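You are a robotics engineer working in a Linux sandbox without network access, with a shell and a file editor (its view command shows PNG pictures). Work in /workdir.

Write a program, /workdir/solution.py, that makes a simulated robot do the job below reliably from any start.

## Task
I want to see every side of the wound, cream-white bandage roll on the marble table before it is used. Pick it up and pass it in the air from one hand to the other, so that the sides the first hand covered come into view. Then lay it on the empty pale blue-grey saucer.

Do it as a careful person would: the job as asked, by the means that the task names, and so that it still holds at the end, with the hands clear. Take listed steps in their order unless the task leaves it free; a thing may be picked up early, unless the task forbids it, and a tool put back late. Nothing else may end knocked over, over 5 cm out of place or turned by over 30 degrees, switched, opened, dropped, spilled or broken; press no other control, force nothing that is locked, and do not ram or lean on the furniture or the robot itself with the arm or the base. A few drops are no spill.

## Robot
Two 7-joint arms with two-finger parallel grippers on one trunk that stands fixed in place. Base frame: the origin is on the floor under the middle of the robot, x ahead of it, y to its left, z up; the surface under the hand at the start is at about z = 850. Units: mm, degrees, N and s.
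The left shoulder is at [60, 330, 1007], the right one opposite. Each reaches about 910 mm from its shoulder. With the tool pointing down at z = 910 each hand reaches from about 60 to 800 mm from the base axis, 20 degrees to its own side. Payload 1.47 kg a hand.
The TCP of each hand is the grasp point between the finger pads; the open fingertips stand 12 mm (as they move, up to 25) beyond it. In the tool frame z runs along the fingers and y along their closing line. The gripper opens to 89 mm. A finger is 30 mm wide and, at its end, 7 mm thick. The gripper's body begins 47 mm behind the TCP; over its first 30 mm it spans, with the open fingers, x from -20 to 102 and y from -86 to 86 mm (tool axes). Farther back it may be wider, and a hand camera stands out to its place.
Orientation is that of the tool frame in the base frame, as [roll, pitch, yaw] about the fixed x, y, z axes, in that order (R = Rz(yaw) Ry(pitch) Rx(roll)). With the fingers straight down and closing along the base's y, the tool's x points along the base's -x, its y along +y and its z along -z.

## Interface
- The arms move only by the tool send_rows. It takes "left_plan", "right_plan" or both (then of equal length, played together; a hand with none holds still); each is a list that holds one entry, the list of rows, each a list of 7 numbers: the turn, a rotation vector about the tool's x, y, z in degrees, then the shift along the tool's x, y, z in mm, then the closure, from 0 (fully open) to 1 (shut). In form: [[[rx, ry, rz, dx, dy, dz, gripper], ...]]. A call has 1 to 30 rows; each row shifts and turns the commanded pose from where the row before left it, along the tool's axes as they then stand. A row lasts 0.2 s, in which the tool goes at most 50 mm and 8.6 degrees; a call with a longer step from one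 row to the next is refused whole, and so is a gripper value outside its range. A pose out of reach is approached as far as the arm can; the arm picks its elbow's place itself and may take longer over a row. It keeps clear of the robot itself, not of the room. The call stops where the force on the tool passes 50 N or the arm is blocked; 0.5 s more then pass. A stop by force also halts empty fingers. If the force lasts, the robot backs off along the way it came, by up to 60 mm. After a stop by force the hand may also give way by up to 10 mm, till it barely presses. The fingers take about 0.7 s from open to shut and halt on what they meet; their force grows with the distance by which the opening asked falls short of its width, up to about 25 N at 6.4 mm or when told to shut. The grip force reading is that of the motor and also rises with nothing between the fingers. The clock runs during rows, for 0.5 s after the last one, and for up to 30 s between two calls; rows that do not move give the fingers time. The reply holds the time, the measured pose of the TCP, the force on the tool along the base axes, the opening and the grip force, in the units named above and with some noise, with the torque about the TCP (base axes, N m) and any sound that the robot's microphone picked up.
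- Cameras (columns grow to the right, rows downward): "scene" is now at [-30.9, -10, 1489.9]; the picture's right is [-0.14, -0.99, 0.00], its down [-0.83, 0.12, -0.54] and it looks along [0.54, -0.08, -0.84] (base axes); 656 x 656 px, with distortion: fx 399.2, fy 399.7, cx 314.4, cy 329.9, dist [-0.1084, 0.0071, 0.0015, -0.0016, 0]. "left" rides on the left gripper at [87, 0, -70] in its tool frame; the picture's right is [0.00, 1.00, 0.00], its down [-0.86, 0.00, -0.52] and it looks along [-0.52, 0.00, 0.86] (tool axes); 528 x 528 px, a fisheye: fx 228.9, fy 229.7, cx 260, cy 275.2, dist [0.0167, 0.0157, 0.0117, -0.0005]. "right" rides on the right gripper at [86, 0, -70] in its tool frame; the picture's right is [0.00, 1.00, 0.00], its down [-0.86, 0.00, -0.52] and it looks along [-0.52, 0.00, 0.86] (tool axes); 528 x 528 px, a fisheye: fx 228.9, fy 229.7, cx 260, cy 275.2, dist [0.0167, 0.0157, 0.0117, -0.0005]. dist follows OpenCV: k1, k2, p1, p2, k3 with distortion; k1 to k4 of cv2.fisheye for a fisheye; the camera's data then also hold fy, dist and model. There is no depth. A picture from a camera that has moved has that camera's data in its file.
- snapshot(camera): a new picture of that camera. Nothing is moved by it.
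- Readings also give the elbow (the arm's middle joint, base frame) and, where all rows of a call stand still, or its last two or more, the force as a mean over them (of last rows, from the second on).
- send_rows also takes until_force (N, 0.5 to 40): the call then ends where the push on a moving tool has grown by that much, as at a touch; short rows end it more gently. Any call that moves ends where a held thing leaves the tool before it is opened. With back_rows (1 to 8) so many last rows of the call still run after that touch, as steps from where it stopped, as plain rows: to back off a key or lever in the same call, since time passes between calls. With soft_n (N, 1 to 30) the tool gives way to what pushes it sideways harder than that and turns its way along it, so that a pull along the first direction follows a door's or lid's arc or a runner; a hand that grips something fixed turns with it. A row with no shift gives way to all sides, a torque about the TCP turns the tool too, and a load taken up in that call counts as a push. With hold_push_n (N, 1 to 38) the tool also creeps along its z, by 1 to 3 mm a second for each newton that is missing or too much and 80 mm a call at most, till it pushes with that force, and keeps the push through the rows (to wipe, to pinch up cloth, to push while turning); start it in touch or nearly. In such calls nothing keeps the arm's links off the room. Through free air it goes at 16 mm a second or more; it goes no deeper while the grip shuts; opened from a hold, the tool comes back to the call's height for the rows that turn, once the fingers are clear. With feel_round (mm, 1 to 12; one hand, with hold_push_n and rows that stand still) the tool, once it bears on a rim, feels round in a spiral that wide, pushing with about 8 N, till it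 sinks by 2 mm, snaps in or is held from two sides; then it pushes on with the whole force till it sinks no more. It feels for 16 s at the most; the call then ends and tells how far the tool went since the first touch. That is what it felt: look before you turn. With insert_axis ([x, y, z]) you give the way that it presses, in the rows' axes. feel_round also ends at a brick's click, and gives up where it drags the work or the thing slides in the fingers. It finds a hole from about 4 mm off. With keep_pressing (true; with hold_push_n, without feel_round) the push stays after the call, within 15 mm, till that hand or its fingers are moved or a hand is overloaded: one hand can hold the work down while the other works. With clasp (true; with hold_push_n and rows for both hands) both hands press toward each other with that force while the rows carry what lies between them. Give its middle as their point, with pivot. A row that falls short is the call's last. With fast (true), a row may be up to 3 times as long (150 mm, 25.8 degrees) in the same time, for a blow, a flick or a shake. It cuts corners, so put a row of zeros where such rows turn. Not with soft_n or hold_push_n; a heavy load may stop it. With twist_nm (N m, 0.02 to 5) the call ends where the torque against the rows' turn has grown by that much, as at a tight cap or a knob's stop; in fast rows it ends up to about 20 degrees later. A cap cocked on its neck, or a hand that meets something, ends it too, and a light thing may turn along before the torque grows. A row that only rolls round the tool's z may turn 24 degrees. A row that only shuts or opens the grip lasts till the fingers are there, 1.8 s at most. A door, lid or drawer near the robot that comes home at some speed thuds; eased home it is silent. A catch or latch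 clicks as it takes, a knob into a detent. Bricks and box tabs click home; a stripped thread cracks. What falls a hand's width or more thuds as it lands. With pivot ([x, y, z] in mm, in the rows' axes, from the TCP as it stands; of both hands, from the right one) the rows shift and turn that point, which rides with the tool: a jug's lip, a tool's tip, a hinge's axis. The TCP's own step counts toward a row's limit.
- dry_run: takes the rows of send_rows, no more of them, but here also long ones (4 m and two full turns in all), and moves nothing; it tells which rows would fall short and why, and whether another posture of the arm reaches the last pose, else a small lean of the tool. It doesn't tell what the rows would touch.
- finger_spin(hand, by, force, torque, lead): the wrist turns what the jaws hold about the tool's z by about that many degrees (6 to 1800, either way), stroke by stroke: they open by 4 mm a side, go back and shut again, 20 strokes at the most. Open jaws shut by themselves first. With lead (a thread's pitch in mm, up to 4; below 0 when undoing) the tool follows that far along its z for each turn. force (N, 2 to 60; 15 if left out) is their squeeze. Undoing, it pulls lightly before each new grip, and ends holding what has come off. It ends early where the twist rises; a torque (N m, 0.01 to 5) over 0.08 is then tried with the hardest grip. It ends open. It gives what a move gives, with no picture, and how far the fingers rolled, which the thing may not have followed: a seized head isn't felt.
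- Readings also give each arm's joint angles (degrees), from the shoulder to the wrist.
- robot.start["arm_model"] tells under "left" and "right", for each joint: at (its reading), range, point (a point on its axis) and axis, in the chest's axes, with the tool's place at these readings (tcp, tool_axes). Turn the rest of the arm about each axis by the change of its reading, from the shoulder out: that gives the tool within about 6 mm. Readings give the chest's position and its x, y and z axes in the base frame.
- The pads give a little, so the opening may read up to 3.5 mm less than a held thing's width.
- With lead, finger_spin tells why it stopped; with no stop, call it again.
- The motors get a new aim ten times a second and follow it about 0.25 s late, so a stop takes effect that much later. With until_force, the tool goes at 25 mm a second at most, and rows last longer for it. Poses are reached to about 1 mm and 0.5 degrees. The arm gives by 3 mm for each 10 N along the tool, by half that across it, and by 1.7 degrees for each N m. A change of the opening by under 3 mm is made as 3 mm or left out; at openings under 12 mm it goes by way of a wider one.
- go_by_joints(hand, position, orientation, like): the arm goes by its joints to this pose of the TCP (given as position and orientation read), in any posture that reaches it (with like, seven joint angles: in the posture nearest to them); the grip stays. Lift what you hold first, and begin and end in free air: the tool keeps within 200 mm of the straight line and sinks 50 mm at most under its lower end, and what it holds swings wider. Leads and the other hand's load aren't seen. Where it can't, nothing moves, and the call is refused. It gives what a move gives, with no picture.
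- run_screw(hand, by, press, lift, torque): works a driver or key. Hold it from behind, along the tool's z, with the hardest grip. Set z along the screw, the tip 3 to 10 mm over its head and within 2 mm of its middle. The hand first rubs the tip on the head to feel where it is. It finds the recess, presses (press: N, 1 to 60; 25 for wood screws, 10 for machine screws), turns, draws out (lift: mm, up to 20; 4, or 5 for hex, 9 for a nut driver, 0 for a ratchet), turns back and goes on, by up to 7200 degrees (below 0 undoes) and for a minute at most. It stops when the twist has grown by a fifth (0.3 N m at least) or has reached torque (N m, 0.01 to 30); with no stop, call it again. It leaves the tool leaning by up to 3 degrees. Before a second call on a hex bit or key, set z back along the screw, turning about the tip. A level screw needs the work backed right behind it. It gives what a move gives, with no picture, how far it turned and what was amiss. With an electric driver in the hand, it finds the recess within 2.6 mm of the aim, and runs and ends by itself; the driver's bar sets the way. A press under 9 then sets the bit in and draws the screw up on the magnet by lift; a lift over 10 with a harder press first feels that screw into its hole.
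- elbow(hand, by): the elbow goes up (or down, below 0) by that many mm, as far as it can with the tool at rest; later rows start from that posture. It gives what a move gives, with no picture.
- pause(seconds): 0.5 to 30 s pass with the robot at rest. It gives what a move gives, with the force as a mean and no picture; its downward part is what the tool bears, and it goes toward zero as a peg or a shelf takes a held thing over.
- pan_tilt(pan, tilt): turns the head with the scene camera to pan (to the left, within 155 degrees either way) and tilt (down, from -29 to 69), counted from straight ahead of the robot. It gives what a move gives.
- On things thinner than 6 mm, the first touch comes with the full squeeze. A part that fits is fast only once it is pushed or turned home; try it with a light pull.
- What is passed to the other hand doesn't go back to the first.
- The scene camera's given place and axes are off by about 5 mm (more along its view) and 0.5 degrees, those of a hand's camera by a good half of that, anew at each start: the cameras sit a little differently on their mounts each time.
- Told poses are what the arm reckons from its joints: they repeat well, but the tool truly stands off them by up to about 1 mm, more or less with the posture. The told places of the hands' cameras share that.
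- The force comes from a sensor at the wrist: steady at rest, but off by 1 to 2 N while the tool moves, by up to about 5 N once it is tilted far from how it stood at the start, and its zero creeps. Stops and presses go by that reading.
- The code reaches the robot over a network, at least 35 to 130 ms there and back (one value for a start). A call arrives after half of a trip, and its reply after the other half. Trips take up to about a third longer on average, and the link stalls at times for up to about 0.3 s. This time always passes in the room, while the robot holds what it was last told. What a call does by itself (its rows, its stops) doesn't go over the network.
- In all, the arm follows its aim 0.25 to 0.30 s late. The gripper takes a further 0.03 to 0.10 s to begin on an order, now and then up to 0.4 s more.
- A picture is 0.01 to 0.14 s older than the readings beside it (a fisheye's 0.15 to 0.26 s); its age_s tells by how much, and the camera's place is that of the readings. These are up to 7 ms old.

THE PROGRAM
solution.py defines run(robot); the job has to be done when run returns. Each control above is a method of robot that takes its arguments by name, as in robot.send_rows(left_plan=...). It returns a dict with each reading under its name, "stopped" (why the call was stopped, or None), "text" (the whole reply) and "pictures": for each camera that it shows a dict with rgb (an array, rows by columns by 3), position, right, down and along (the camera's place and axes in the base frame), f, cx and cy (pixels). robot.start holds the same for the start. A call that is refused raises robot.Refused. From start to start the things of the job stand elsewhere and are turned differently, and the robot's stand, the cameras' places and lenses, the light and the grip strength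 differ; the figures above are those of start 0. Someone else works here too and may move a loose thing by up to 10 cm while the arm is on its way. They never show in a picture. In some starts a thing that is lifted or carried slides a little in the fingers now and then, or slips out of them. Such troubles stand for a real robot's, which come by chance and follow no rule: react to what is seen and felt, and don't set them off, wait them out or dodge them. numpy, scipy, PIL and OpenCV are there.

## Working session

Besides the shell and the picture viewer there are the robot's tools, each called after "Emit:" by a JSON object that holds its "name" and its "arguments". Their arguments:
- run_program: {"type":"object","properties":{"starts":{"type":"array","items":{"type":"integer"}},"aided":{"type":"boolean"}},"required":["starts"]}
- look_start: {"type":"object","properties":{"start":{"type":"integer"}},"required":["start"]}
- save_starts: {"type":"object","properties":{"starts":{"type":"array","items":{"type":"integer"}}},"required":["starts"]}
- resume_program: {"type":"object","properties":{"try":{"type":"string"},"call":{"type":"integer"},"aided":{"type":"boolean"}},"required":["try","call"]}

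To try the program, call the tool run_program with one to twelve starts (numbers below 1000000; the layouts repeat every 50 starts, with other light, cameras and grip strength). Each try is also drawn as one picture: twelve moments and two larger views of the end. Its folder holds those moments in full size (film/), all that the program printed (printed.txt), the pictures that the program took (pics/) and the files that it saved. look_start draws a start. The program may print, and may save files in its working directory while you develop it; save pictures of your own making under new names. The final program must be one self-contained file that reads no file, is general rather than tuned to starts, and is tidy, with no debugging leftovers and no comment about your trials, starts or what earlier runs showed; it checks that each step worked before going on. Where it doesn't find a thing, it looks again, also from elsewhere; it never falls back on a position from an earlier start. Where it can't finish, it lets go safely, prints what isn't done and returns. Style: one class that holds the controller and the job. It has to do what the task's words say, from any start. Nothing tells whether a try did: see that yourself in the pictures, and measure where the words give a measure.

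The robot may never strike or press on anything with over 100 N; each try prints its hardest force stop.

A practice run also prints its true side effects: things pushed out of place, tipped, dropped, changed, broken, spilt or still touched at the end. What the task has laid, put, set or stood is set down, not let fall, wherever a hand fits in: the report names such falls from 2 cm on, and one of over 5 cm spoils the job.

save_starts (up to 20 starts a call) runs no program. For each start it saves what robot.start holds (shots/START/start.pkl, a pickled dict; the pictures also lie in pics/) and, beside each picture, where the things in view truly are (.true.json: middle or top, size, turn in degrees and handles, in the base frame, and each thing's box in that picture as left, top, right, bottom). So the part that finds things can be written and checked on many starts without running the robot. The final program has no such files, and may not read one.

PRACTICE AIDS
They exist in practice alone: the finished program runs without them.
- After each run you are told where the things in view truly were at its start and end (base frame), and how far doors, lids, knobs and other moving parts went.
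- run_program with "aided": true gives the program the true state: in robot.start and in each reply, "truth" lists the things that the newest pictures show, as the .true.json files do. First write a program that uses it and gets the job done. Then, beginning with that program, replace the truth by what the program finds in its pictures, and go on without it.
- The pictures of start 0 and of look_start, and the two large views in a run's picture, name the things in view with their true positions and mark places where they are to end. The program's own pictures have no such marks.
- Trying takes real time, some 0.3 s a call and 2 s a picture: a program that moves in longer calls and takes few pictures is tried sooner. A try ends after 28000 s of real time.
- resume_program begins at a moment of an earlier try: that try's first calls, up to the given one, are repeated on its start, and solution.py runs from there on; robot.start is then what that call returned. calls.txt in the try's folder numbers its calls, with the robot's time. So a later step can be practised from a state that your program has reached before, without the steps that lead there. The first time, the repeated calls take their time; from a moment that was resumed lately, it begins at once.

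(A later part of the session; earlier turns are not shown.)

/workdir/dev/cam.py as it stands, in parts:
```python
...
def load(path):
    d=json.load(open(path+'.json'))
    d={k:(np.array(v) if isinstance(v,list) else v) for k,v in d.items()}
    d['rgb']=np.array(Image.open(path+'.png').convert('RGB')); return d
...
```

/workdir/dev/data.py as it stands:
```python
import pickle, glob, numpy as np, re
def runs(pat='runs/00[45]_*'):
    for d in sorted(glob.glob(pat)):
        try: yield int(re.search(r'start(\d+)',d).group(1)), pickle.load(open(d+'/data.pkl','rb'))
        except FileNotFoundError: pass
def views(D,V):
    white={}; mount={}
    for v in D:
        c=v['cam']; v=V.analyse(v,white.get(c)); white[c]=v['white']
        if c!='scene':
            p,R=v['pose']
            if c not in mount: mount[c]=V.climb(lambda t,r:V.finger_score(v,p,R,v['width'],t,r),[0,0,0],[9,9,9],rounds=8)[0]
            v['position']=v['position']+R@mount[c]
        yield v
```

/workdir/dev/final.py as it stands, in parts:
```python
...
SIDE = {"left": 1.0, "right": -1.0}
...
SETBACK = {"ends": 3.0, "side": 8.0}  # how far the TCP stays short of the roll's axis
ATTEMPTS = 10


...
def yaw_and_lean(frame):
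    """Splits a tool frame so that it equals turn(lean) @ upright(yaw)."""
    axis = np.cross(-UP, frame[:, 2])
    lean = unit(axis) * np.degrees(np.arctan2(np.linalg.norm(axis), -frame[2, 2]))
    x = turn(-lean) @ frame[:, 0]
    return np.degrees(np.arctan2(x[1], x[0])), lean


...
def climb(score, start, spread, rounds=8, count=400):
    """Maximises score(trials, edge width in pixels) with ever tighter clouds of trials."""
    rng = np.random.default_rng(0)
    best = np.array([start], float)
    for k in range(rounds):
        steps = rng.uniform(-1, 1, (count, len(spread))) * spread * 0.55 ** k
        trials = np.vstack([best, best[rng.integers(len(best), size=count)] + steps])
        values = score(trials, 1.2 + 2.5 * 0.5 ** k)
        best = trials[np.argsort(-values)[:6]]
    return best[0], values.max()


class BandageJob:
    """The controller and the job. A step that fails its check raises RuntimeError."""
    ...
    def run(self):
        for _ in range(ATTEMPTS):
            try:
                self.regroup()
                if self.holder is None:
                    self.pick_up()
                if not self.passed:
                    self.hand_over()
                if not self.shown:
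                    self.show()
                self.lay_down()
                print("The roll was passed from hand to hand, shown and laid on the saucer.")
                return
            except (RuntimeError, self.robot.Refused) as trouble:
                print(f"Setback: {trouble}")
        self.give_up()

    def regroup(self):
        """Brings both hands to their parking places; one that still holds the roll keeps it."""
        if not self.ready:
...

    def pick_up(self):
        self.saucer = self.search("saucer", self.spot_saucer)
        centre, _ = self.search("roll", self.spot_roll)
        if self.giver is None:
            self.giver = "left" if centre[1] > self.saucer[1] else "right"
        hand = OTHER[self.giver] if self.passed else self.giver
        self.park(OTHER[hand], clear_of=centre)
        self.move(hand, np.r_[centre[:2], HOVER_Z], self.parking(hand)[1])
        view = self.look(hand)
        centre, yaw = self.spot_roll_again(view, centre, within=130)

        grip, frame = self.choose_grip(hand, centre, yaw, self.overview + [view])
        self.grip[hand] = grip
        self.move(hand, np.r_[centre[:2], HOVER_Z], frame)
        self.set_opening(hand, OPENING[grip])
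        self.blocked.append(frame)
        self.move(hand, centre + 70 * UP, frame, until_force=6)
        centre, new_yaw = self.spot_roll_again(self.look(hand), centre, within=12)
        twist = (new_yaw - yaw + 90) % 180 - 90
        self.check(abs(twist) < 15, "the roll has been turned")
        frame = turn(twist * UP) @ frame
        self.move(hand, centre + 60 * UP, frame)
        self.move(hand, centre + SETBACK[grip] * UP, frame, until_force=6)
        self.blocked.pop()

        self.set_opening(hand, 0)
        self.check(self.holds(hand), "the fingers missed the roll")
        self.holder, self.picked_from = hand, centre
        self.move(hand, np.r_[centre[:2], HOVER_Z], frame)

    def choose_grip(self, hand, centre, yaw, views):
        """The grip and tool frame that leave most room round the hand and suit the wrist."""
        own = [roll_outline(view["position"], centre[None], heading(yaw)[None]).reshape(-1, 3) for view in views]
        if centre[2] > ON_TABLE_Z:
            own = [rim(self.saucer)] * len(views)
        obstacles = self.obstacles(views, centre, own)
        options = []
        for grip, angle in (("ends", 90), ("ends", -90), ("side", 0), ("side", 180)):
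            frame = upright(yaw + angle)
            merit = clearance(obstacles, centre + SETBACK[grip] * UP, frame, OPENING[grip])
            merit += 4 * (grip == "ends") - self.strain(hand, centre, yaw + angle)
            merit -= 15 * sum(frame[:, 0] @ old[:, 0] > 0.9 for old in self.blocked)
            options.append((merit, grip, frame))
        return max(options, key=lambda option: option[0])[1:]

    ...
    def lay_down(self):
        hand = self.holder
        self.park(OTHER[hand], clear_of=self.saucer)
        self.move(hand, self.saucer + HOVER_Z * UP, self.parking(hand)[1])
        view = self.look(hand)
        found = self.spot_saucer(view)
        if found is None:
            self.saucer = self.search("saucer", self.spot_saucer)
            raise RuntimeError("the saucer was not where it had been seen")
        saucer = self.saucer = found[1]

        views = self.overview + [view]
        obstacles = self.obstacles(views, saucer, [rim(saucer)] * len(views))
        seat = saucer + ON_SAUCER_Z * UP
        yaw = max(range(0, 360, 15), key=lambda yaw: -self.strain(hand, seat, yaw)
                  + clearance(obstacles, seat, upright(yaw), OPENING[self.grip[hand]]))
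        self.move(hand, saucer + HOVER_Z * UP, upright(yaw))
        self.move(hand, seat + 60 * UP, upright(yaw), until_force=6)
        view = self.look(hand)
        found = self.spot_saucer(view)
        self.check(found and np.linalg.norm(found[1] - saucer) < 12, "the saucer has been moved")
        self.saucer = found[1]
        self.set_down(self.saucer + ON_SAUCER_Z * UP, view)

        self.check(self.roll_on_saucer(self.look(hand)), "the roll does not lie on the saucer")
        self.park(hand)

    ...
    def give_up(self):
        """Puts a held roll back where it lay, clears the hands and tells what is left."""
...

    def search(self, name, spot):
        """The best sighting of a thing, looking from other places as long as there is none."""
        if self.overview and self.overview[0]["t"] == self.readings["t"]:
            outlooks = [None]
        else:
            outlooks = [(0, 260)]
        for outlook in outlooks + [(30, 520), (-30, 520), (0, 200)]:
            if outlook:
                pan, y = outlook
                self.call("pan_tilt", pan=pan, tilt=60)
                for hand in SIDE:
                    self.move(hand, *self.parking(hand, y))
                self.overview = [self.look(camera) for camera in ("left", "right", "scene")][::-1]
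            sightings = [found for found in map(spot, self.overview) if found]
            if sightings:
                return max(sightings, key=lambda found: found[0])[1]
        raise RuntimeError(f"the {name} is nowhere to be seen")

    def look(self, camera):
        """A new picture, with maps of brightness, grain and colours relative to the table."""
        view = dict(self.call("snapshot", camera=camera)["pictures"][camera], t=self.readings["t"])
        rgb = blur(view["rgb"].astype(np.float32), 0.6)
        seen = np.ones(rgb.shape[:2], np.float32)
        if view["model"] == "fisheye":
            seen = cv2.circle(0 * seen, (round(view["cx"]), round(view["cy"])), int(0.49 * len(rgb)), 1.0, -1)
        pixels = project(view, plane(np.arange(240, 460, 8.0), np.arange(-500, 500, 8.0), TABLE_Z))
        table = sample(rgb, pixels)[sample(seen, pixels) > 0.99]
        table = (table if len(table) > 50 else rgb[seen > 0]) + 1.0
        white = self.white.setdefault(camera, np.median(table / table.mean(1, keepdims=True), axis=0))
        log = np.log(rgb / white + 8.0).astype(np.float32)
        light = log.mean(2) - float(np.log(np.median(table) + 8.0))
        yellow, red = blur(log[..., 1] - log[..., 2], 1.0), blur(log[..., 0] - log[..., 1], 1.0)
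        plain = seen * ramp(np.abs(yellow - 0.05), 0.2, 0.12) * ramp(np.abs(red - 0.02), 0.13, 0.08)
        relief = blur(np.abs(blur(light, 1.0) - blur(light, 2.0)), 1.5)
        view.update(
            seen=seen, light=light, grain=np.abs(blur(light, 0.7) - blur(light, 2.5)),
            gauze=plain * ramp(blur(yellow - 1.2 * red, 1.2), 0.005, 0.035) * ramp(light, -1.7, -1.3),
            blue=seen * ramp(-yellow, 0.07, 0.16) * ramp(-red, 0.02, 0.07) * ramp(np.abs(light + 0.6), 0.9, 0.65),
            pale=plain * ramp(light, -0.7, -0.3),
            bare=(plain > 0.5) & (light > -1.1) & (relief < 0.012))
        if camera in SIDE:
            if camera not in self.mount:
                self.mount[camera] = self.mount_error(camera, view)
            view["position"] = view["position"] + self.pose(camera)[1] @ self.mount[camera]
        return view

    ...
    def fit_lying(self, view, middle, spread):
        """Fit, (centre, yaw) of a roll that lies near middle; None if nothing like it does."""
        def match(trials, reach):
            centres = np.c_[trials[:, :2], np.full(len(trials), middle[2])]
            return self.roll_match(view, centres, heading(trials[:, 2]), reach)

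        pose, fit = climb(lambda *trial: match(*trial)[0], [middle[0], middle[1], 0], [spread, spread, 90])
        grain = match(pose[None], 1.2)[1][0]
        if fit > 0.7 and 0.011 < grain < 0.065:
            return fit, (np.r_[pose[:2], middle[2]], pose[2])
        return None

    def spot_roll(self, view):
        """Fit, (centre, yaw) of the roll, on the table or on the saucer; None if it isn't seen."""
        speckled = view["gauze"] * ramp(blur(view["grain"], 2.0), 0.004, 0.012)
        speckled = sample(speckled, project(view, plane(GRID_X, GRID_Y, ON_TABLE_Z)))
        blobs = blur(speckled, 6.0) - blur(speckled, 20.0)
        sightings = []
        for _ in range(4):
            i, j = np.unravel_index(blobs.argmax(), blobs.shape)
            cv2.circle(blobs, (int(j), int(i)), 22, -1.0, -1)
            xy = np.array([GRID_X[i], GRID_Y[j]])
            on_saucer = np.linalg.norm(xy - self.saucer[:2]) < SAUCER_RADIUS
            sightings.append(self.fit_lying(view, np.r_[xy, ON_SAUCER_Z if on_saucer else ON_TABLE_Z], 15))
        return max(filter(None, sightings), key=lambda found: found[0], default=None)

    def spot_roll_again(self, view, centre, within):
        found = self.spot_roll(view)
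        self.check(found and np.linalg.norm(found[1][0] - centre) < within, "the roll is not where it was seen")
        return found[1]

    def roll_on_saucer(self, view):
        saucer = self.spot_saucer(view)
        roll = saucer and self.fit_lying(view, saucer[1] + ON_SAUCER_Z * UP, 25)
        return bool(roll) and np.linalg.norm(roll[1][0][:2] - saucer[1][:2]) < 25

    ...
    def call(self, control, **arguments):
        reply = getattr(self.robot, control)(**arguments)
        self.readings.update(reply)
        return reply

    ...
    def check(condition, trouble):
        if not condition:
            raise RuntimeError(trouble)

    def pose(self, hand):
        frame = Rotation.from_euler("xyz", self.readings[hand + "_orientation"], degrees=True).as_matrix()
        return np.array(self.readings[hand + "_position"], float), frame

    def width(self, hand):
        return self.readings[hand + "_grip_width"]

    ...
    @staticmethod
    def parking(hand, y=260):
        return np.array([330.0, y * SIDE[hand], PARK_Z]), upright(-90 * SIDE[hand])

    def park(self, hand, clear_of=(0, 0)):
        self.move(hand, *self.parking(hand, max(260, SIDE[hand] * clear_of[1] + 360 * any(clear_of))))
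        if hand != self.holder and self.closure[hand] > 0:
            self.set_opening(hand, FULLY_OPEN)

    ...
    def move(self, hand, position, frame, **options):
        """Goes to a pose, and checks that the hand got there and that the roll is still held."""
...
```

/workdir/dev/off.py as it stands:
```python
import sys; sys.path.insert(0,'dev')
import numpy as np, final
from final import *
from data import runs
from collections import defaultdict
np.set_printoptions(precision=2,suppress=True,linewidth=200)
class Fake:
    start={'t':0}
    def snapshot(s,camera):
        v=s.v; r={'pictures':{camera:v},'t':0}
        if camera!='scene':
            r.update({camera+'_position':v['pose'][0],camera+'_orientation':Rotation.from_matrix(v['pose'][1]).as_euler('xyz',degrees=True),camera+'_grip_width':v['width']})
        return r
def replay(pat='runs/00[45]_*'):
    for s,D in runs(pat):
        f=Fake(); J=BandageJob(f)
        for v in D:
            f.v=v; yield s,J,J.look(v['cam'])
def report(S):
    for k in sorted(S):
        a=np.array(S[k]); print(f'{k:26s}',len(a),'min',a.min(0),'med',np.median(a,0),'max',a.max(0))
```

```bash
cd /workdir; python - <<'EOF'
import re
s=open('dev/final.py').read()
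a=s.index('    def search(self'); b=s.index('    def look(self')
s=s[:a]+'''    def survey(self):
        """Finds the saucer and returns the roll's centre, looking from elsewhere if need be."""
        saucer = None
        for pan, y in OUTLOOKS:
            self.call("pan_tilt", pan=pan, tilt=60)
            for hand in SIDE:
                self.move(hand, *self.parking(hand, y))
            self.overview = [self.look(camera) for camera in ("scene", "left", "right")]
            saucer = best(map(self.spot_saucer, self.overview)) or saucer
            if saucer:
                self.saucer = saucer[1]
                if self.holder:
                    return self.pose(self.holder)[0]
                roll = best(map(self.spot_roll, self.overview))
                if roll:
                    return roll[1]
        raise LookupError(f"the {'roll' if saucer else 'saucer'} is nowhere to be seen")

'''+s[b:]
s=s.replace('''ATTEMPTS = 10
''','''PARK_Y = 260.0
OUTLOOKS = ((0, PARK_Y), (30, 520), (-30, 520), (0, 200))  # head pan, and how far out the hands stand
ATTEMPTS = 10
''')
s=s.replace('''                self.regroup()
                if self.holder is None:
                    self.pick_up()
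''','''                self.regroup()
                centre = self.survey()
                if self.holder is None:
                    self.pick_up(centre)
''')
s=s.replace('''                print(f"Setback: {trouble}")
        self.give_up()''','''                print(f"Setback: {trouble}")
            except LookupError as trouble:
                print(f"Giving up: {trouble}")
                break
        self.give_up()''')
s=s.replace('''    def pick_up(self):
        self.saucer = self.search("saucer", self.spot_saucer)
        centre, _ = self.search("roll", self.spot_roll)
''','''    def pick_up(self, centre):
''')
s=s.replace('''        if found is None:
            self.saucer = self.search("saucer", self.spot_saucer)
            raise RuntimeError("the saucer was not where it had been seen")
''','''        self.check(found, "the saucer is not where it was seen")
''')
s=s.replace(', t=self.readings["t"])',')')
s=s.replace('return fit, (np.r_[pose[:2], middle[2]], pose[2])','return fit, np.r_[pose[:2], middle[2]], pose[2]')
s=s.replace('Fit, (centre, yaw) of','Fit, centre and yaw of')
s=s.replace('return max(filter(None, sightings), key=lambda found: found[0], default=None)','return best(sightings)')
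s=s.replace('''found[1][0] - centre) < within, "the roll is not where it was seen")
        return found[1]''','''found[1] - centre) < within, "the roll is not where it was seen")
        return found[1:]''')
s=s.replace('roll[1][0][:2]','roll[1][:2]')
s=s.replace('return max(options, key=lambda option: option[0])[1:]','return best(options)[1:]')
s=s.replace('''    best = np.array([start], float)''','''    leaders = np.array([start], float)''').replace('np.vstack([best, best[rng.integers(len(best), size=count)] + steps])','np.vstack([leaders, leaders[rng.integers(len(leaders), size=count)] + steps])').replace('        best = trials[np.argsort(-values)[:6]]\n    return best[0], values.max()','''        leaders = trials[np.argsort(-values)[:6]]
    return leaders[0], values.max()


def best(options):
    """Of tuples that begin with a score, the highest; None is skipped."""
    return max(filter(None, options), key=lambda option: option[0], default=None)''')
s=s.replace('def parking(hand, y=260):','def parking(hand, y=PARK_Y):')
s=s.replace('''    def park(self, hand, clear_of=(0, 0)):
        self.move(hand, *self.parking(hand, max(260, SIDE[hand] * clear_of[1] + 360 * any(clear_of))))
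''','''    def park(self, hand, clear_of=None):
        y = PARK_Y if clear_of is None else max(PARK_Y, SIDE[hand] * clear_of[1] + 360)
        self.move(hand, *self.parking(hand, y))
''')
open('dev/final.py','w').write(s)
EOF
cat > dev/hooks.py <<'EOF'


# ---- development logging ----
import pickle as _pk
np.set_printoptions(precision=2, suppress=True, linewidth=220)
_LOG = []; _DATA = []
def _short(a):
    if isinstance(a, dict): return '<view>'
    if isinstance(a, (list, tuple)): return '(' + ', '.join(_short(x) for x in a[:6]) + ')'
    if isinstance(a, np.ndarray):
        if a.shape == (3, 3):
            y, l = yaw_and_lean(a); return f'R({y:.0f},{np.round(l)})'
        return str(a) if a.size < 8 else f'<{a.shape}>'
    if isinstance(a, float): return f'{a:.2f}'
    return str(a)
def _wrap(name):
    raw = BandageJob.__dict__[name]; static = isinstance(raw, staticmethod); f = raw.__func__ if static else raw
    def g(self, *a, **k):
        try:
            r = f(*a, **k) if static else f(self, *a, **k)
        except Exception as e:
            _LOG.append(f"{self.readings['t']} {name} RAISED {e!r}"); raise
        extra = ''
        if name in ('send',):
            h = a[0]; a = (h, len(a[1])); extra = f"p {self.pose(h)[0]} {_short(self.pose(h)[1])} w {self.width(h)} F {self.readings[h+'_force']} q {self.readings[h+'_joint angles']}"
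        if name == 'look':
            v = {n: r[n] for n in ('rgb','position','right','down','along','f','fy','cx','cy','dist','model')}; v.update(cam=a[0], t=self.readings['t'], holder=self.holder, grip=dict(self.grip), truth=self.readings.get('truth'), saucer=self.saucer, white=self.white[a[0]])
            if a[0] in SIDE: v.update(pose=self.pose(a[0]), width=self.width(a[0]))
            _DATA.append(v)
        if name in ('send', 'look'):
            extra += ' '.join(f" {t['name']} {t['centre']} {t.get('yaw')} {t.get('tilt')}" for t in self.readings.get('truth') or [] if t['name'] in ('bandage roll', 'salad saucer'))
        _LOG.append(f"{self.readings['t']} {name} {_short(a)} {k or ''} -> {_short(r)} {extra}")
        return r
    setattr(BandageJob, name, g)
for _n in ('send', 'look', 'spot_roll', 'spot_saucer', 'roll_in_hand', 'choose_grip', 'mount_error', 'roll_on_saucer', 'survey', 'pick_up', 'hand_over', 'show', 'lay_down', 'regroup'): _wrap(_n)
def run(robot):
    job = BandageJob(robot)
    try: job.run()
    finally:
        open('log.txt', 'w').write('\n'.join(_LOG) + '\n'); _pk.dump(_DATA, open('views.pkl', 'wb'))
EOF
cat dev/final.py dev/hooks.py > solution.py; python -c "import solution"; df -h /workdir | tail -1
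```

```text
/dev/vda        252G  2.0G   80G   3% /
```

Emit:
{"name": "run_program", "arguments": {"starts": [107,113]}}

```text
start 107: the program ran to its end; ended at 105 s after 67 calls; force stops 0; side effects: none; picture: runs/006_start107/film.png
truly, at the start (base frame, mm): bandage roll middle [417.0, 85.0, 873.0], turned -8.0 degrees; salad saucer middle [259.0, -58.0, 860.0], turned -123.0 degrees; brass pestle middle [487.0, -65.0, 869.0], turned 0.0 degrees; espresso cup middle [520.0, 240.0, 879.0], turned 90.0 degrees; green olive middle [565.0, -191.0, 863.0], turned 144.0 degrees; green olive middle [572.0, -164.0, 863.0], turned 47.0 degrees; blue thread reel middle [210.0, 300.0, 870.0], turned 90.0 degrees; walnut middle [541.0, -299.0, 868.0], turned 60.0 degrees; almond cup middle [530.0, 330.0, 900.0], turned 90.0 degrees; brass mortar middle [560.0, 40.0, 901.0], turned 90.0 degrees; green olive middle [585.0, -214.0, 863.0], turned -164.0 degrees; olive dish middle [590.0, -185.0, 858.0], turned 90.0 degrees; green olive middle [602.0, -194.0, 863.0], turned -56.0 degrees; green olive middle [608.0, -168.0, 863.0], turned 4.0 degrees; walnut middle [572.0, -331.0, 868.0], turned -129.0 degrees; walnut middle [595.0, -299.0, 868.0], turned 165.0 degrees
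truly, at the end (base frame, mm): bandage roll middle [259.0, -59.0, 884.0], turned -165.0 degrees; salad saucer middle [259.0, -58.0, 860.0], turned -123.0 degrees; blue thread reel middle [210.0, 300.0, 870.0], turned 90.0 degrees; almond cup middle [530.0, 330.0, 900.0], turned 90.0 degrees; espresso cup middle [520.0, 240.0, 879.0], turned 90.0 degrees; walnut middle [541.0, -299.0, 868.0], turned 60.0 degrees; brass pestle middle [487.0, -65.0, 869.0], turned 0.0 degrees; green olive middle [565.0, -191.0, 863.0], turned 144.0 degrees; walnut middle [572.0, -331.0, 868.0], turned -129.0 degrees; walnut dish middle [570.0, -330.0, 858.0], turned 90.0 degrees; green olive middle [585.0, -214.0, 863.0], turned -164.0 degrees; green olive middle [572.0, -164.0, 863.0], turned 47.0 degrees; walnut middle [595.0, -299.0, 868.0], turned 165.0 degrees; walnut middle [575.0, -371.0, 868.0], turned -176.0 degrees; olive dish middle [590.0, -185.0, 858.0], turned 90.0 degrees; green olive middle [602.0, -194.0, 863.0], turned -56.0 degrees
Setback: the saucer has been moved
The roll was passed from hand to hand, shown and laid on the saucer.

start 113: the program ran to its end; ended at 79 s after 49 calls; force stops 0; side effects: none; picture: runs/006_start113/film.png
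truly, at the start (base frame, mm): bandage roll middle [428.0, 226.0, 873.0], turned 86.0 degrees; salad saucer middle [336.0, -64.0, 860.0], turned 51.0 degrees; blue thread reel middle [300.0, 182.0, 870.0], turned 90.0 degrees; almond cup middle [530.0, 330.0, 900.0], turned 90.0 degrees; espresso cup middle [520.0, 240.0, 879.0], turned 90.0 degrees; brass pestle middle [487.0, -65.0, 869.0], turned 0.0 degrees; brass mortar middle [560.0, 40.0, 901.0], turned 90.0 degrees; date middle [575.0, 460.0, 863.0], turned -43.0 degrees; green olive middle [572.0, -165.0, 863.0], turned 47.0 degrees; green olive middle [564.0, -191.0, 863.0], turned 144.0 degrees; date middle [554.0, 501.0, 863.0], turned -97.0 degrees; green olive middle [584.0, -214.0, 863.0], turned -164.0 degrees; date middle [617.0, 446.0, 863.0], turned -166.0 degrees; olive dish middle [590.0, -185.0, 858.0], turned 90.0 degrees; green olive middle [608.0, -169.0, 863.0], turned 4.0 degrees; green olive middle [602.0, -194.0, 863.0], turned -56.0 degrees
truly, at the end (base frame, mm): bandage roll middle [336.0, -64.0, 884.0], turned 90.0 degrees; salad saucer middle [336.0, -64.0, 860.0], turned 51.0 degrees; blue thread reel middle [300.0, 182.0, 870.0], turned 90.0 degrees; almond cup middle [530.0, 330.0, 900.0], turned 90.0 degrees; espresso cup middle [520.0, 240.0, 879.0], turned 90.0 degrees; walnut middle [541.0, -299.0, 868.0], turned 60.0 degrees; brass pestle middle [487.0, -65.0, 869.0], turned 0.0 degrees; green olive middle [564.0, -191.0, 863.0], turned 144.0 degrees; walnut middle [572.0, -331.0, 868.0], turned -129.0 degrees; walnut dish middle [570.0, -330.0, 858.0], turned 90.0 degrees; green olive middle [584.0, -214.0, 863.0], turned -164.0 degrees; green olive middle [572.0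, -165.0, 863.0], turned 47.0 degrees; walnut middle [595.0, -299.0, 868.0], turned 165.0 degrees; walnut middle [575.0, -371.0, 868.0], turned -176.0 degrees; olive dish middle [590.0, -185.0, 858.0], turned 90.0 degrees; green olive middle [602.0, -194.0, 863.0], turned -56.0 degrees
The roll was passed from hand to hand, shown and laid on the saucer.
```

```bash
cd /workdir; ls runs/006_start107 runs/006_start107/pics | head -40; cut -c1-260 runs/006_start107/log.txt
```

```text
runs/006_start107:
calls.txt
film
film.png
log.txt
pics
printed.txt
solution.py
views.pkl

runs/006_start107/pics:
000_left.json
000_left.png
000_right.json
000_right.png
000_scene.json
000_scene.png
007_scene.json
007_scene.png
008_left.json
008_left.png
009_right.json
009_right.png
012_left.json
012_left.png
018_left.json
018_left.png
027_left.json
027_left.png
031_left.json
031_left.png
032_right.json
032_right.png
050_right.json
050_right.png
053_right.json
053_right.png
065_scene.json
065_scene.png
066_left.json
4.5 regroup ()  -> None 
6.6 send (left, 1)  -> None p [ 330.   259.8 1120. ] R(-90,[ 0. -0.  0.]) w 88.8 F [0.1, -0.3, 0.2] q [44.0, -40.1, -17.9, 124.0, -11.7, 94.7, -60.7]
7.4 send (right, 1)  -> None p [ 330.1 -259.8 1119.8] R(90,[-0. -0.  0.]) w 88.8 F [-0.2, 0.0, 0.2] q [43.6, -39.9, -17.6, 123.9, -11.5, 94.7, -61.1]
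7.4 look (scene)  -> <view> 
7.4 mount_error (left, <view>)  -> [-0.07 -0.06  4.38] 
7.4 look (left)  -> <view> 
7.4 mount_error (right, <view>)  -> [-2.59  1.37  0.51] 
7.4 look (right)  -> <view> 
7.4 spot_saucer (<view>)  -> (0.86910415, [258. -58.   0.]) 
7.4 spot_saucer (<view>)  -> None 
7.4 spot_saucer (<view>)  -> (0.8321282, [262. -58.   0.]) 
7.4 spot_roll (<view>)  -> (1.14, [417.3   84.22 873.  ], -8.19) 
7.4 spot_roll (<view>)  -> (1.19, [417.95  83.34 873.  ], -8.81) 
7.4 spot_roll (<view>)  -> None 
7.4 survey ()  -> [417.95  83.34 873.  ] 
9.5 send (right, 1)  -> None p [ 330.  -276.8 1119.7] R(90,[ 0. -0.  0.]) w 88.8 F [-0.7, 0.0, -0.2] q [42.7, -41.4, -19.1, 124.4, -12.4, 95.2, -62.7]
11.2 send (left, 5)  -> None p [ 416.8   83.4 1019.4] R(-90,[ 0.  0. -0.]) w 88.8 F [0.2, 0.0, 0.3] q [50.0, -8.3, -14.4, 116.9, -2.1, 71.7, -53.9]
11.2 look (left)  -> <view> 
11.2 spot_roll (<view>)  -> (1.31, [418.82  82.95 873.  ], -8.59) 
11.2 choose_grip (left, [418.82  82.95 873.  ], -8.59, (<view>, <view>, <view>, <view>))  -> (side, R(171,[0. 0. 0.])) 
14.8 send (left, 13)  -> None p [ 419.2   82.7 1019.3] R(171,[-0. -0.  0.]) w 88.8 F [-0.3, -0.1, 0.1] q [54.3, -8.6, -18.5, 117.2, -2.8, 70.8, -151.8]
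16.3 send (left, 2)  -> None p [ 419.    82.9 1019.5] R(172,[-0. -0.  0.]) w 64.0 F [0.3, -0.1, 0.3] q [54.2, -8.7, -18.5, 117.3, -2.8, 70.8, -151.3]
19.9 send (left, 2) {'until_force': 6} -> None p [419.3  83.3 943.3] R(171,[-0. -0.  0.]) w 64.0 F [0.2, 0.1, 0.3] q [53.4, -5.2, -18.5, 126.5, -1.9, 58.4, -152.7]
19.9 look (left)  -> <view> 
19.9 spot_roll (<view>)  -> (1.04, [415.65  85.01 873.  ], -8.26) 
21.1 send (left, 1)  -> None p [415.4  84.7 932.8] R(171,[-0. -0.  0.]) w 64.0 F [0.3, -0.2, 0.5] q [53.3, -5.3, -18.4, 128.4, -1.9, 56.5, -152.5]
23.8 send (left, 2) {'until_force': 6} -> None p [415.5  85.7 880.7] R(172,[ 0. -0.  0.]) w 64.0 F [0.0, 0.2, 0.2] q [52.8, -0.6, -18.2, 132.8, -0.2, 47.7, -153.5]
25.3 send (left, 2)  -> None p [415.5  85.6 880.7] R(172,[ 0. -0.  0.]) w 45.6 F [-0.1, -0.2, 0.1] q [52.8, -0.6, -18.2, 132.8, -0.2, 47.7, -153.5]
26.7 send (left, 4)  -> None p [ 416.3   84.6 1019.9] R(172,[ 0.  0. -0.]) w 45.1 F [0.1, -0.4, -0.3] q [57.5, -9.2, -21.4, 117.4, -3.6, 71.5, -150.6]
26.7 pick_up ([417.95  83.34 873.  ])  -> None 
34.5 send (left, 33)  -> None p [ 330.2   -0.3 1029.9] R(0,[-70.  -0.   0.]) w 45.1 F [0.0, -0.4, -1.0] q [53.8, -29.9, -21.1, 154.0, 84.4, 44.0, -30.3]
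34.5 look (left)  -> <view> 
34.5 roll_in_hand (left, (<view>))  -> ([ 327.3   -13.85 1024.94], -2.77) 
37.3 send (right, 10)  -> None p [ 333.2 -173.4 1083.6] R(93,[70.  3. -0.]) w 88.8 F [-0.8, 1.3, 0.5] q [55.6, -65.1, -53.0, 154.0, 24.5, 57.1, -87.4]
38.5 send (right, 3)  -> None p [ 331.1  -85.1 1050.4] R(94,[70.  3. -0.]) w 88.8 F [-0.5, 1.4, 0.3] q [70.8, -59.9, -51.6, 160.0, 33.7, 36.0, -92.3]
38.5 look (left)  -> <view> 
38.5 look (right)  -> <view> 
38.5 roll_in_hand (left, (<view>, <view>))  -> ([ 327.21  -13.74 1025.07], -2.55) 
39.9 send (right, 1)  -> None p [ 328.9  -69.5 1045.4] R(93,[70.  2. -0.]) w 88.8 F [-0.8, 1.3, 0.4] q [74.2, -59.3, -51.2, 161.0, 36.0, 31.4, -93.0]
42.8 send (right, 2) {'until_force': 6} -> None p [ 327.8  -16.9 1026.1] R(94,[69.  3. -0.]) w 88.8 F [-0.6, 0.8, 0.0] q [91.2, -55.6, -55.9, 159.4, 42.5, 18.2, -97.9]
44.3 send (right, 2) {'soft_n': 3} -> None p [ 327.6  -17.1 1025.8] R(93,[70.  3. -0.]) w 75.2 F [-0.2, 0.6, 0.8] q [91.4, -56.1, -56.3, 159.5, 42.8, 18.0, -98.1]
45.7 send (left, 2)  -> None p [ 330.4   -0.  1030.3] R(0,[-70.   0.   0.]) w 88.4 F [0.1, -0.5, -0.4] q [53.7, -29.8, -21.2, 153.8, 84.1, 44.3, -29.8]
47.1 send (left, 4)  -> None p [ 329.1  159.3 1087.6] R(0,[-70.  -1.   0.]) w 88.4 F [0.0, -0.8, -0.2] q [32.7, -49.4, -34.1, 154.7, 49.2, 66.9, -12.6]
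47.1 hand_over ()  -> None 
51.9 send (left, 21)  -> None p [ 330.6  259.4 1120.3] R(-90,[ 0. -0.  0.]) w 88.4 F [0.2, 0.0, 0.4] q [43.8, -39.9, -17.7, 123.9, -11.5, 94.5, -61.3]
56.3 send (right, 19)  -> None p [ 329.5    0.8 1029.2] R(-50,[70. -0.  0.]) w 75.2 F [-0.6, 1.7, 0.3] q [76.9, -37.8, -39.4, 154.7, 76.3, 30.0, 22.6]
63.1 send (right, 23)  -> None p [ 329.6    0.6 1029.6] R(130,[70.  0. -0.]) w 74.8 F [-0.5, 1.5, 0.2] q [98.7, -58.6, -58.4, 160.0, 36.8, 8.9, -130.6]
64.7 show ()  -> None 
65.5 send (left, 1)  -> None p [ 329.8  302.2 1118.9] R(-90,[-0.  0.  0.]) w 88.4 F [-0.4, 0.2, 0.5] q [41.7, -42.9, -21.2, 124.6, -14.2, 96.3, -65.8]
68.9 send (right, 14)  -> None p [ 258.5  -58.3 1020. ] R(90,[-0. -0.  0.]) w 74.8 F [-0.7, 0.7, 0.1] q [49.0, -27.8, 4.2, 134.4, 1.7, 73.4, -37.7]
68.9 look (right)  -> <view> 
68.9 spot_saucer (<view>)  -> (0.7959991, [258. -58.   0.]) 
70.1 send (right, 2)  -> None p [ 257.2  -57.3 1019.9] R(105,[ 0.  0. -0.]) w 74.8 F [0.0, -0.5, 0.1] q [51.9, -27.6, 1.6, 134.3, 1.2, 73.5, -51.9]
73.8 send (right, 2) {'until_force': 6} -> None p [258.3 -58.3 944. ] R(105,[-0. -0.  0.]) w 74.8 F [0.0, 0.3, -0.6] q [51.4, -24.7, 2.3, 144.8, 1.0, 60.0, -51.8]
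73.8 look (right)  -> <view> 
73.8 spot_saucer (<view>)  -> None 
73.8 lay_down RAISED RuntimeError('the saucer has been moved')
77.2 send (left, 2)  -> None p [ 329.7  301.8 1119.1] R(-90,[-0.  0.  0.]) w 64.5 F [-0.3, -0.2, 0.6] q [41.7, -42.8, -21.1, 124.5, -14.2, 96.4, -65.7]
78.6 send (right, 4)  -> None p [ 257.8  -58.1 1083.9] R(105,[-0. -0.  0.]) w 74.8 F [-0.1, 0.1, -0.3] q [50.8, -27.5, 2.5, 123.7, 1.0, 83.7, -51.9]
79.5 send (left, 1)  -> None p [ 329.8  260.4 1120.7] R(-90,[ 0. -0.  0.]) w 64.5 F [-0.1, -0.1, 0.3] q [43.0, -40.1, -17.3, 124.0, -11.3, 94.5, -61.4]
80.9 send (left, 2)  -> None p [ 329.8  260.5 1120.5] R(-90,[ 0. -0.  0.]) w 88.4 F [-0.3, 0.2, 0.2] q [43.0, -40.1, -17.4, 124.0, -11.3, 94.5, -61.4]
82.5 send (right, 5)  -> None p [ 328.7 -260.4 1119.7] R(90,[-0.  0.  0.]) w 74.8 F [-0.3, 0.7, -0.4] q [39.9, -39.5, -15.6, 124.2, -10.0, 94.3, -62.7]
82.5 regroup ()  -> None 
84.4 send (left, 1)  -> None p [ 329.9  260.4 1120.5] R(-90,[ 0. -0.  0.]) w 88.4 F [-0.1, -0.1, 0.3] q [44.4, -40.3, -18.1, 124.0, -11.9, 94.7, -60.7]
85.2 send (right, 1)  -> None p [ 330.3 -259.6 1120.1] R(90,[ 0. -0.  0.]) w 74.8 F [-0.4, 0.7, -0.2] q [40.0, -39.4, -15.8, 124.1, -9.7, 94.0, -62.9]
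85.2 look (scene)  -> <view> 
85.2 look (left)  -> <view> 
85.2 look (right)  -> <view> 
85.2 spot_saucer (<view>)  -> (0.87175673, [258. -58.   0.]) 
85.2 spot_saucer (<view>)  -> None 
85.2 spot_saucer (<view>)  -> (0.873022, [262. -58.   0.]) 
85.2 survey ()  -> [ 330.3 -259.6 1120.1] 
86.6 send (left, 1)  -> None p [ 330.1  302.3 1119.6] R(-90,[-0.  0.  0.]) w 88.4 F [0.1, 0.1, 0.6] q [42.5, -43.1, -21.8, 124.5, -14.3, 96.4, -65.5]
89.2 send (right, 6)  -> None p [ 262.4  -59.1 1020.2] R(90,[ 0. -0.  0.]) w 74.8 F [-0.2, 0.2, 0.0] q [47.3, -27.6, 4.9, 134.2, 2.4, 73.2, -39.1]
89.2 look (right)  -> <view> 
89.2 spot_saucer (<view>)  -> (0.7209945, [260. -56.   0.]) 
90.5 send (right, 2)  -> None p [ 260.   -56.1 1019.8] R(105,[ 0. -0.  0.]) w 74.8 F [-0.7, 0.0, -0.4] q [51.9, -27.2, 1.6, 134.0, 0.7, 73.1, -51.7]
94.9 send (right, 2) {'until_force': 6} -> None p [259.2 -56.1 944. ] R(105,[-0.  0.  0.]) w 74.8 F [-0.3, 0.7, -0.1] q [51.7, -24.3, 2.0, 144.4, 1.0, 59.8, -52.2]
94.9 look (right)  -> <view> 
94.9 spot_saucer (<view>)  -> (0.39079943, [258. -58.   0.]) 
94.9 roll_in_hand (right, (<view>))  -> ([258.94 -55.13 928.  ], 0.00) 
95.9 send (right, 1) {'until_force': 6} -> None p [258.2 -58.8 939.8] R(105,[-0.  0.  0.]) w 74.8 F [-0.2, -0.2, -0.1] q [51.7, -24.6, 2.0, 145.4, 1.0, 59.2, -52.3]
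97.4 send (right, 1) {'until_force': 6} -> None p [258.4 -59.3 918.1] R(105,[-0.  0.  0.]) w 74.8 F [-0.1, 0.3, 0.2] q [51.6, -22.9, 2.1, 147.9, 1.0, 55.0, -52.3]
100.2 send (right, 12) {'until_force': 2.5} -> stopped in row 11 (right hand): the force on the tool changed by as much as was asked; the commanded pose now lies on the row's line, as far along as the tool got p [258.8 -59.  897.7] R(105,[-0.  0.  0.]) w 74.8 
101.4 send (right, 2)  -> None p [258.8 -59.  897.7] R(105,[-0.  0.  0.]) w 88.8 F [0.1, 0.2, 0.1] q [51.5, -20.9, 2.2, 149.8, 1.0, 51.0, -52.4]
102.6 send (right, 3)  -> None p [258.2 -58.6 999.4] R(105,[ 0. -0.  0.]) w 88.8 F [-0.3, -0.1, 0.2] q [51.1, -27.6, 2.3, 137.7, 1.2, 69.7, -52.5]
102.6 look (right)  -> <view> 
102.6 spot_saucer (<view>)  -> (0.6668537, [258. -58.   0.]) 
102.6 roll_on_saucer (<view>)  -> True 
104.7 send (right, 6)  -> None p [ 330.4 -260.5 1121.5] R(90,[-0. -0.  0.]) w 88.8 F [0.1, 0.5, 0.4] q [37.8, -38.8, -14.3, 123.7, -9.2, 94.2, -64.4]
104.7 lay_down ()  -> None 
```

View /workdir/runs/006_start107/film.png

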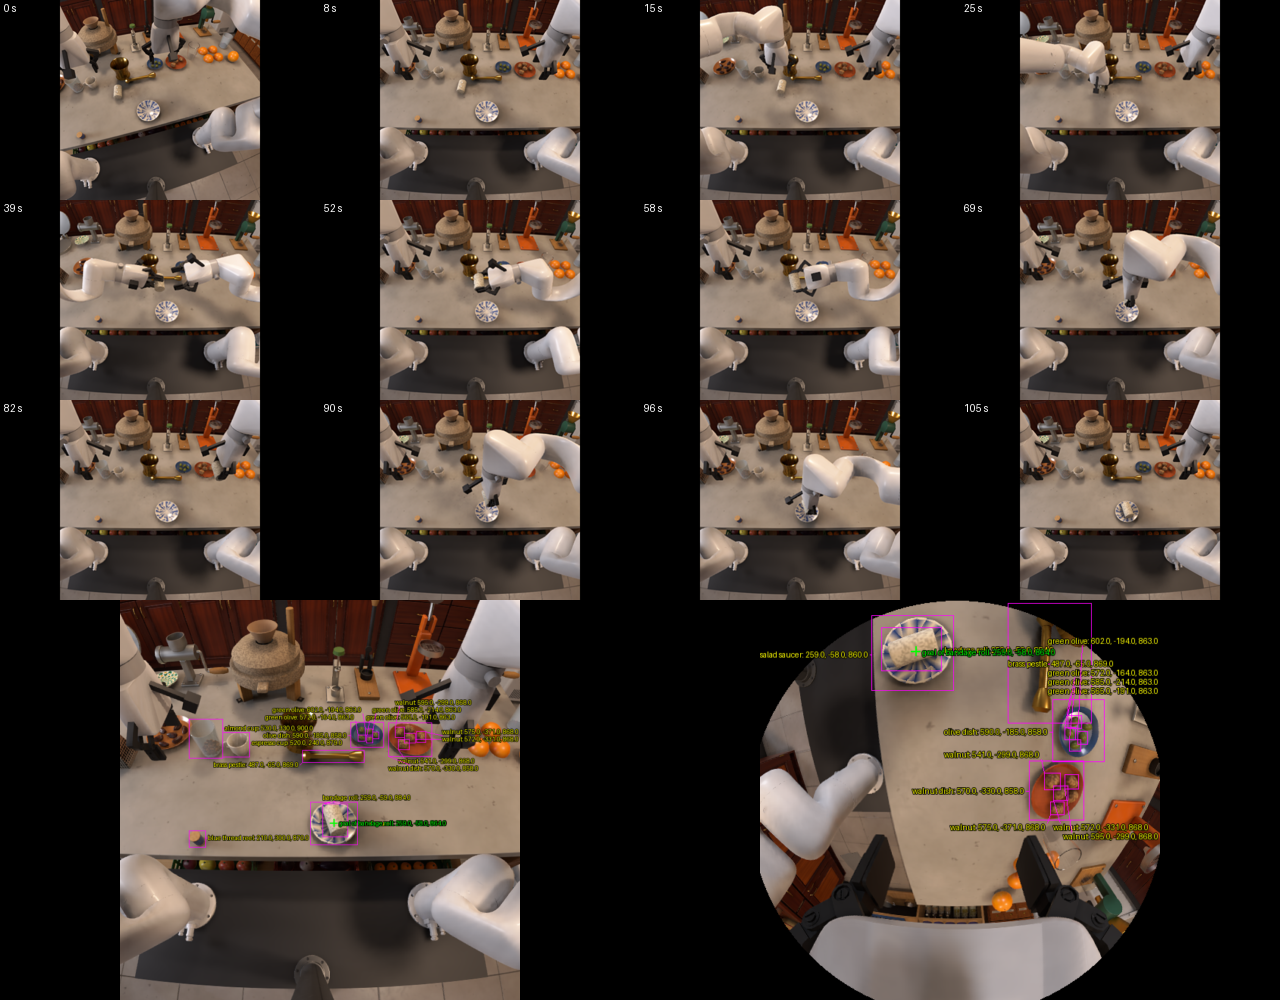

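```bash
cd /workdir; cat >> dev/off.py <<'EOF'
import pickle,glob,re
def logged(pat):
    for d in sorted(glob.glob(pat)):
        try: D=pickle.load(open(d+'/views.pkl','rb'))
        except FileNotFoundError: continue
        f=Fake(); J=BandageJob(f); J.mount={h:np.zeros(3) for h in SIDE}
        for n,v in enumerate(D):
            f.v=v; J.saucer=v['saucer']; J.grip=v['grip']; J.holder=v['holder']; yield d,n,J,J.look(v['cam'])
EOF
cat > dev/t12.py <<'EOF'
from off import *
ims=[]
for d,n,J,v in logged('runs/006*'):
    if v['cam']=='right' and v['holder']=='right' and v['pose'][0][2]<960:
        ims.append(np.hstack([v['rgb'],np.dstack([v['blue']*255,v['pale']*255,v['blue']*255]).astype(np.uint8)]))
cv2.imwrite('dev/a.png',np.vstack(ims)[...,::-1])
EOF
python dev/t12.py
```

```text
(no output)
```

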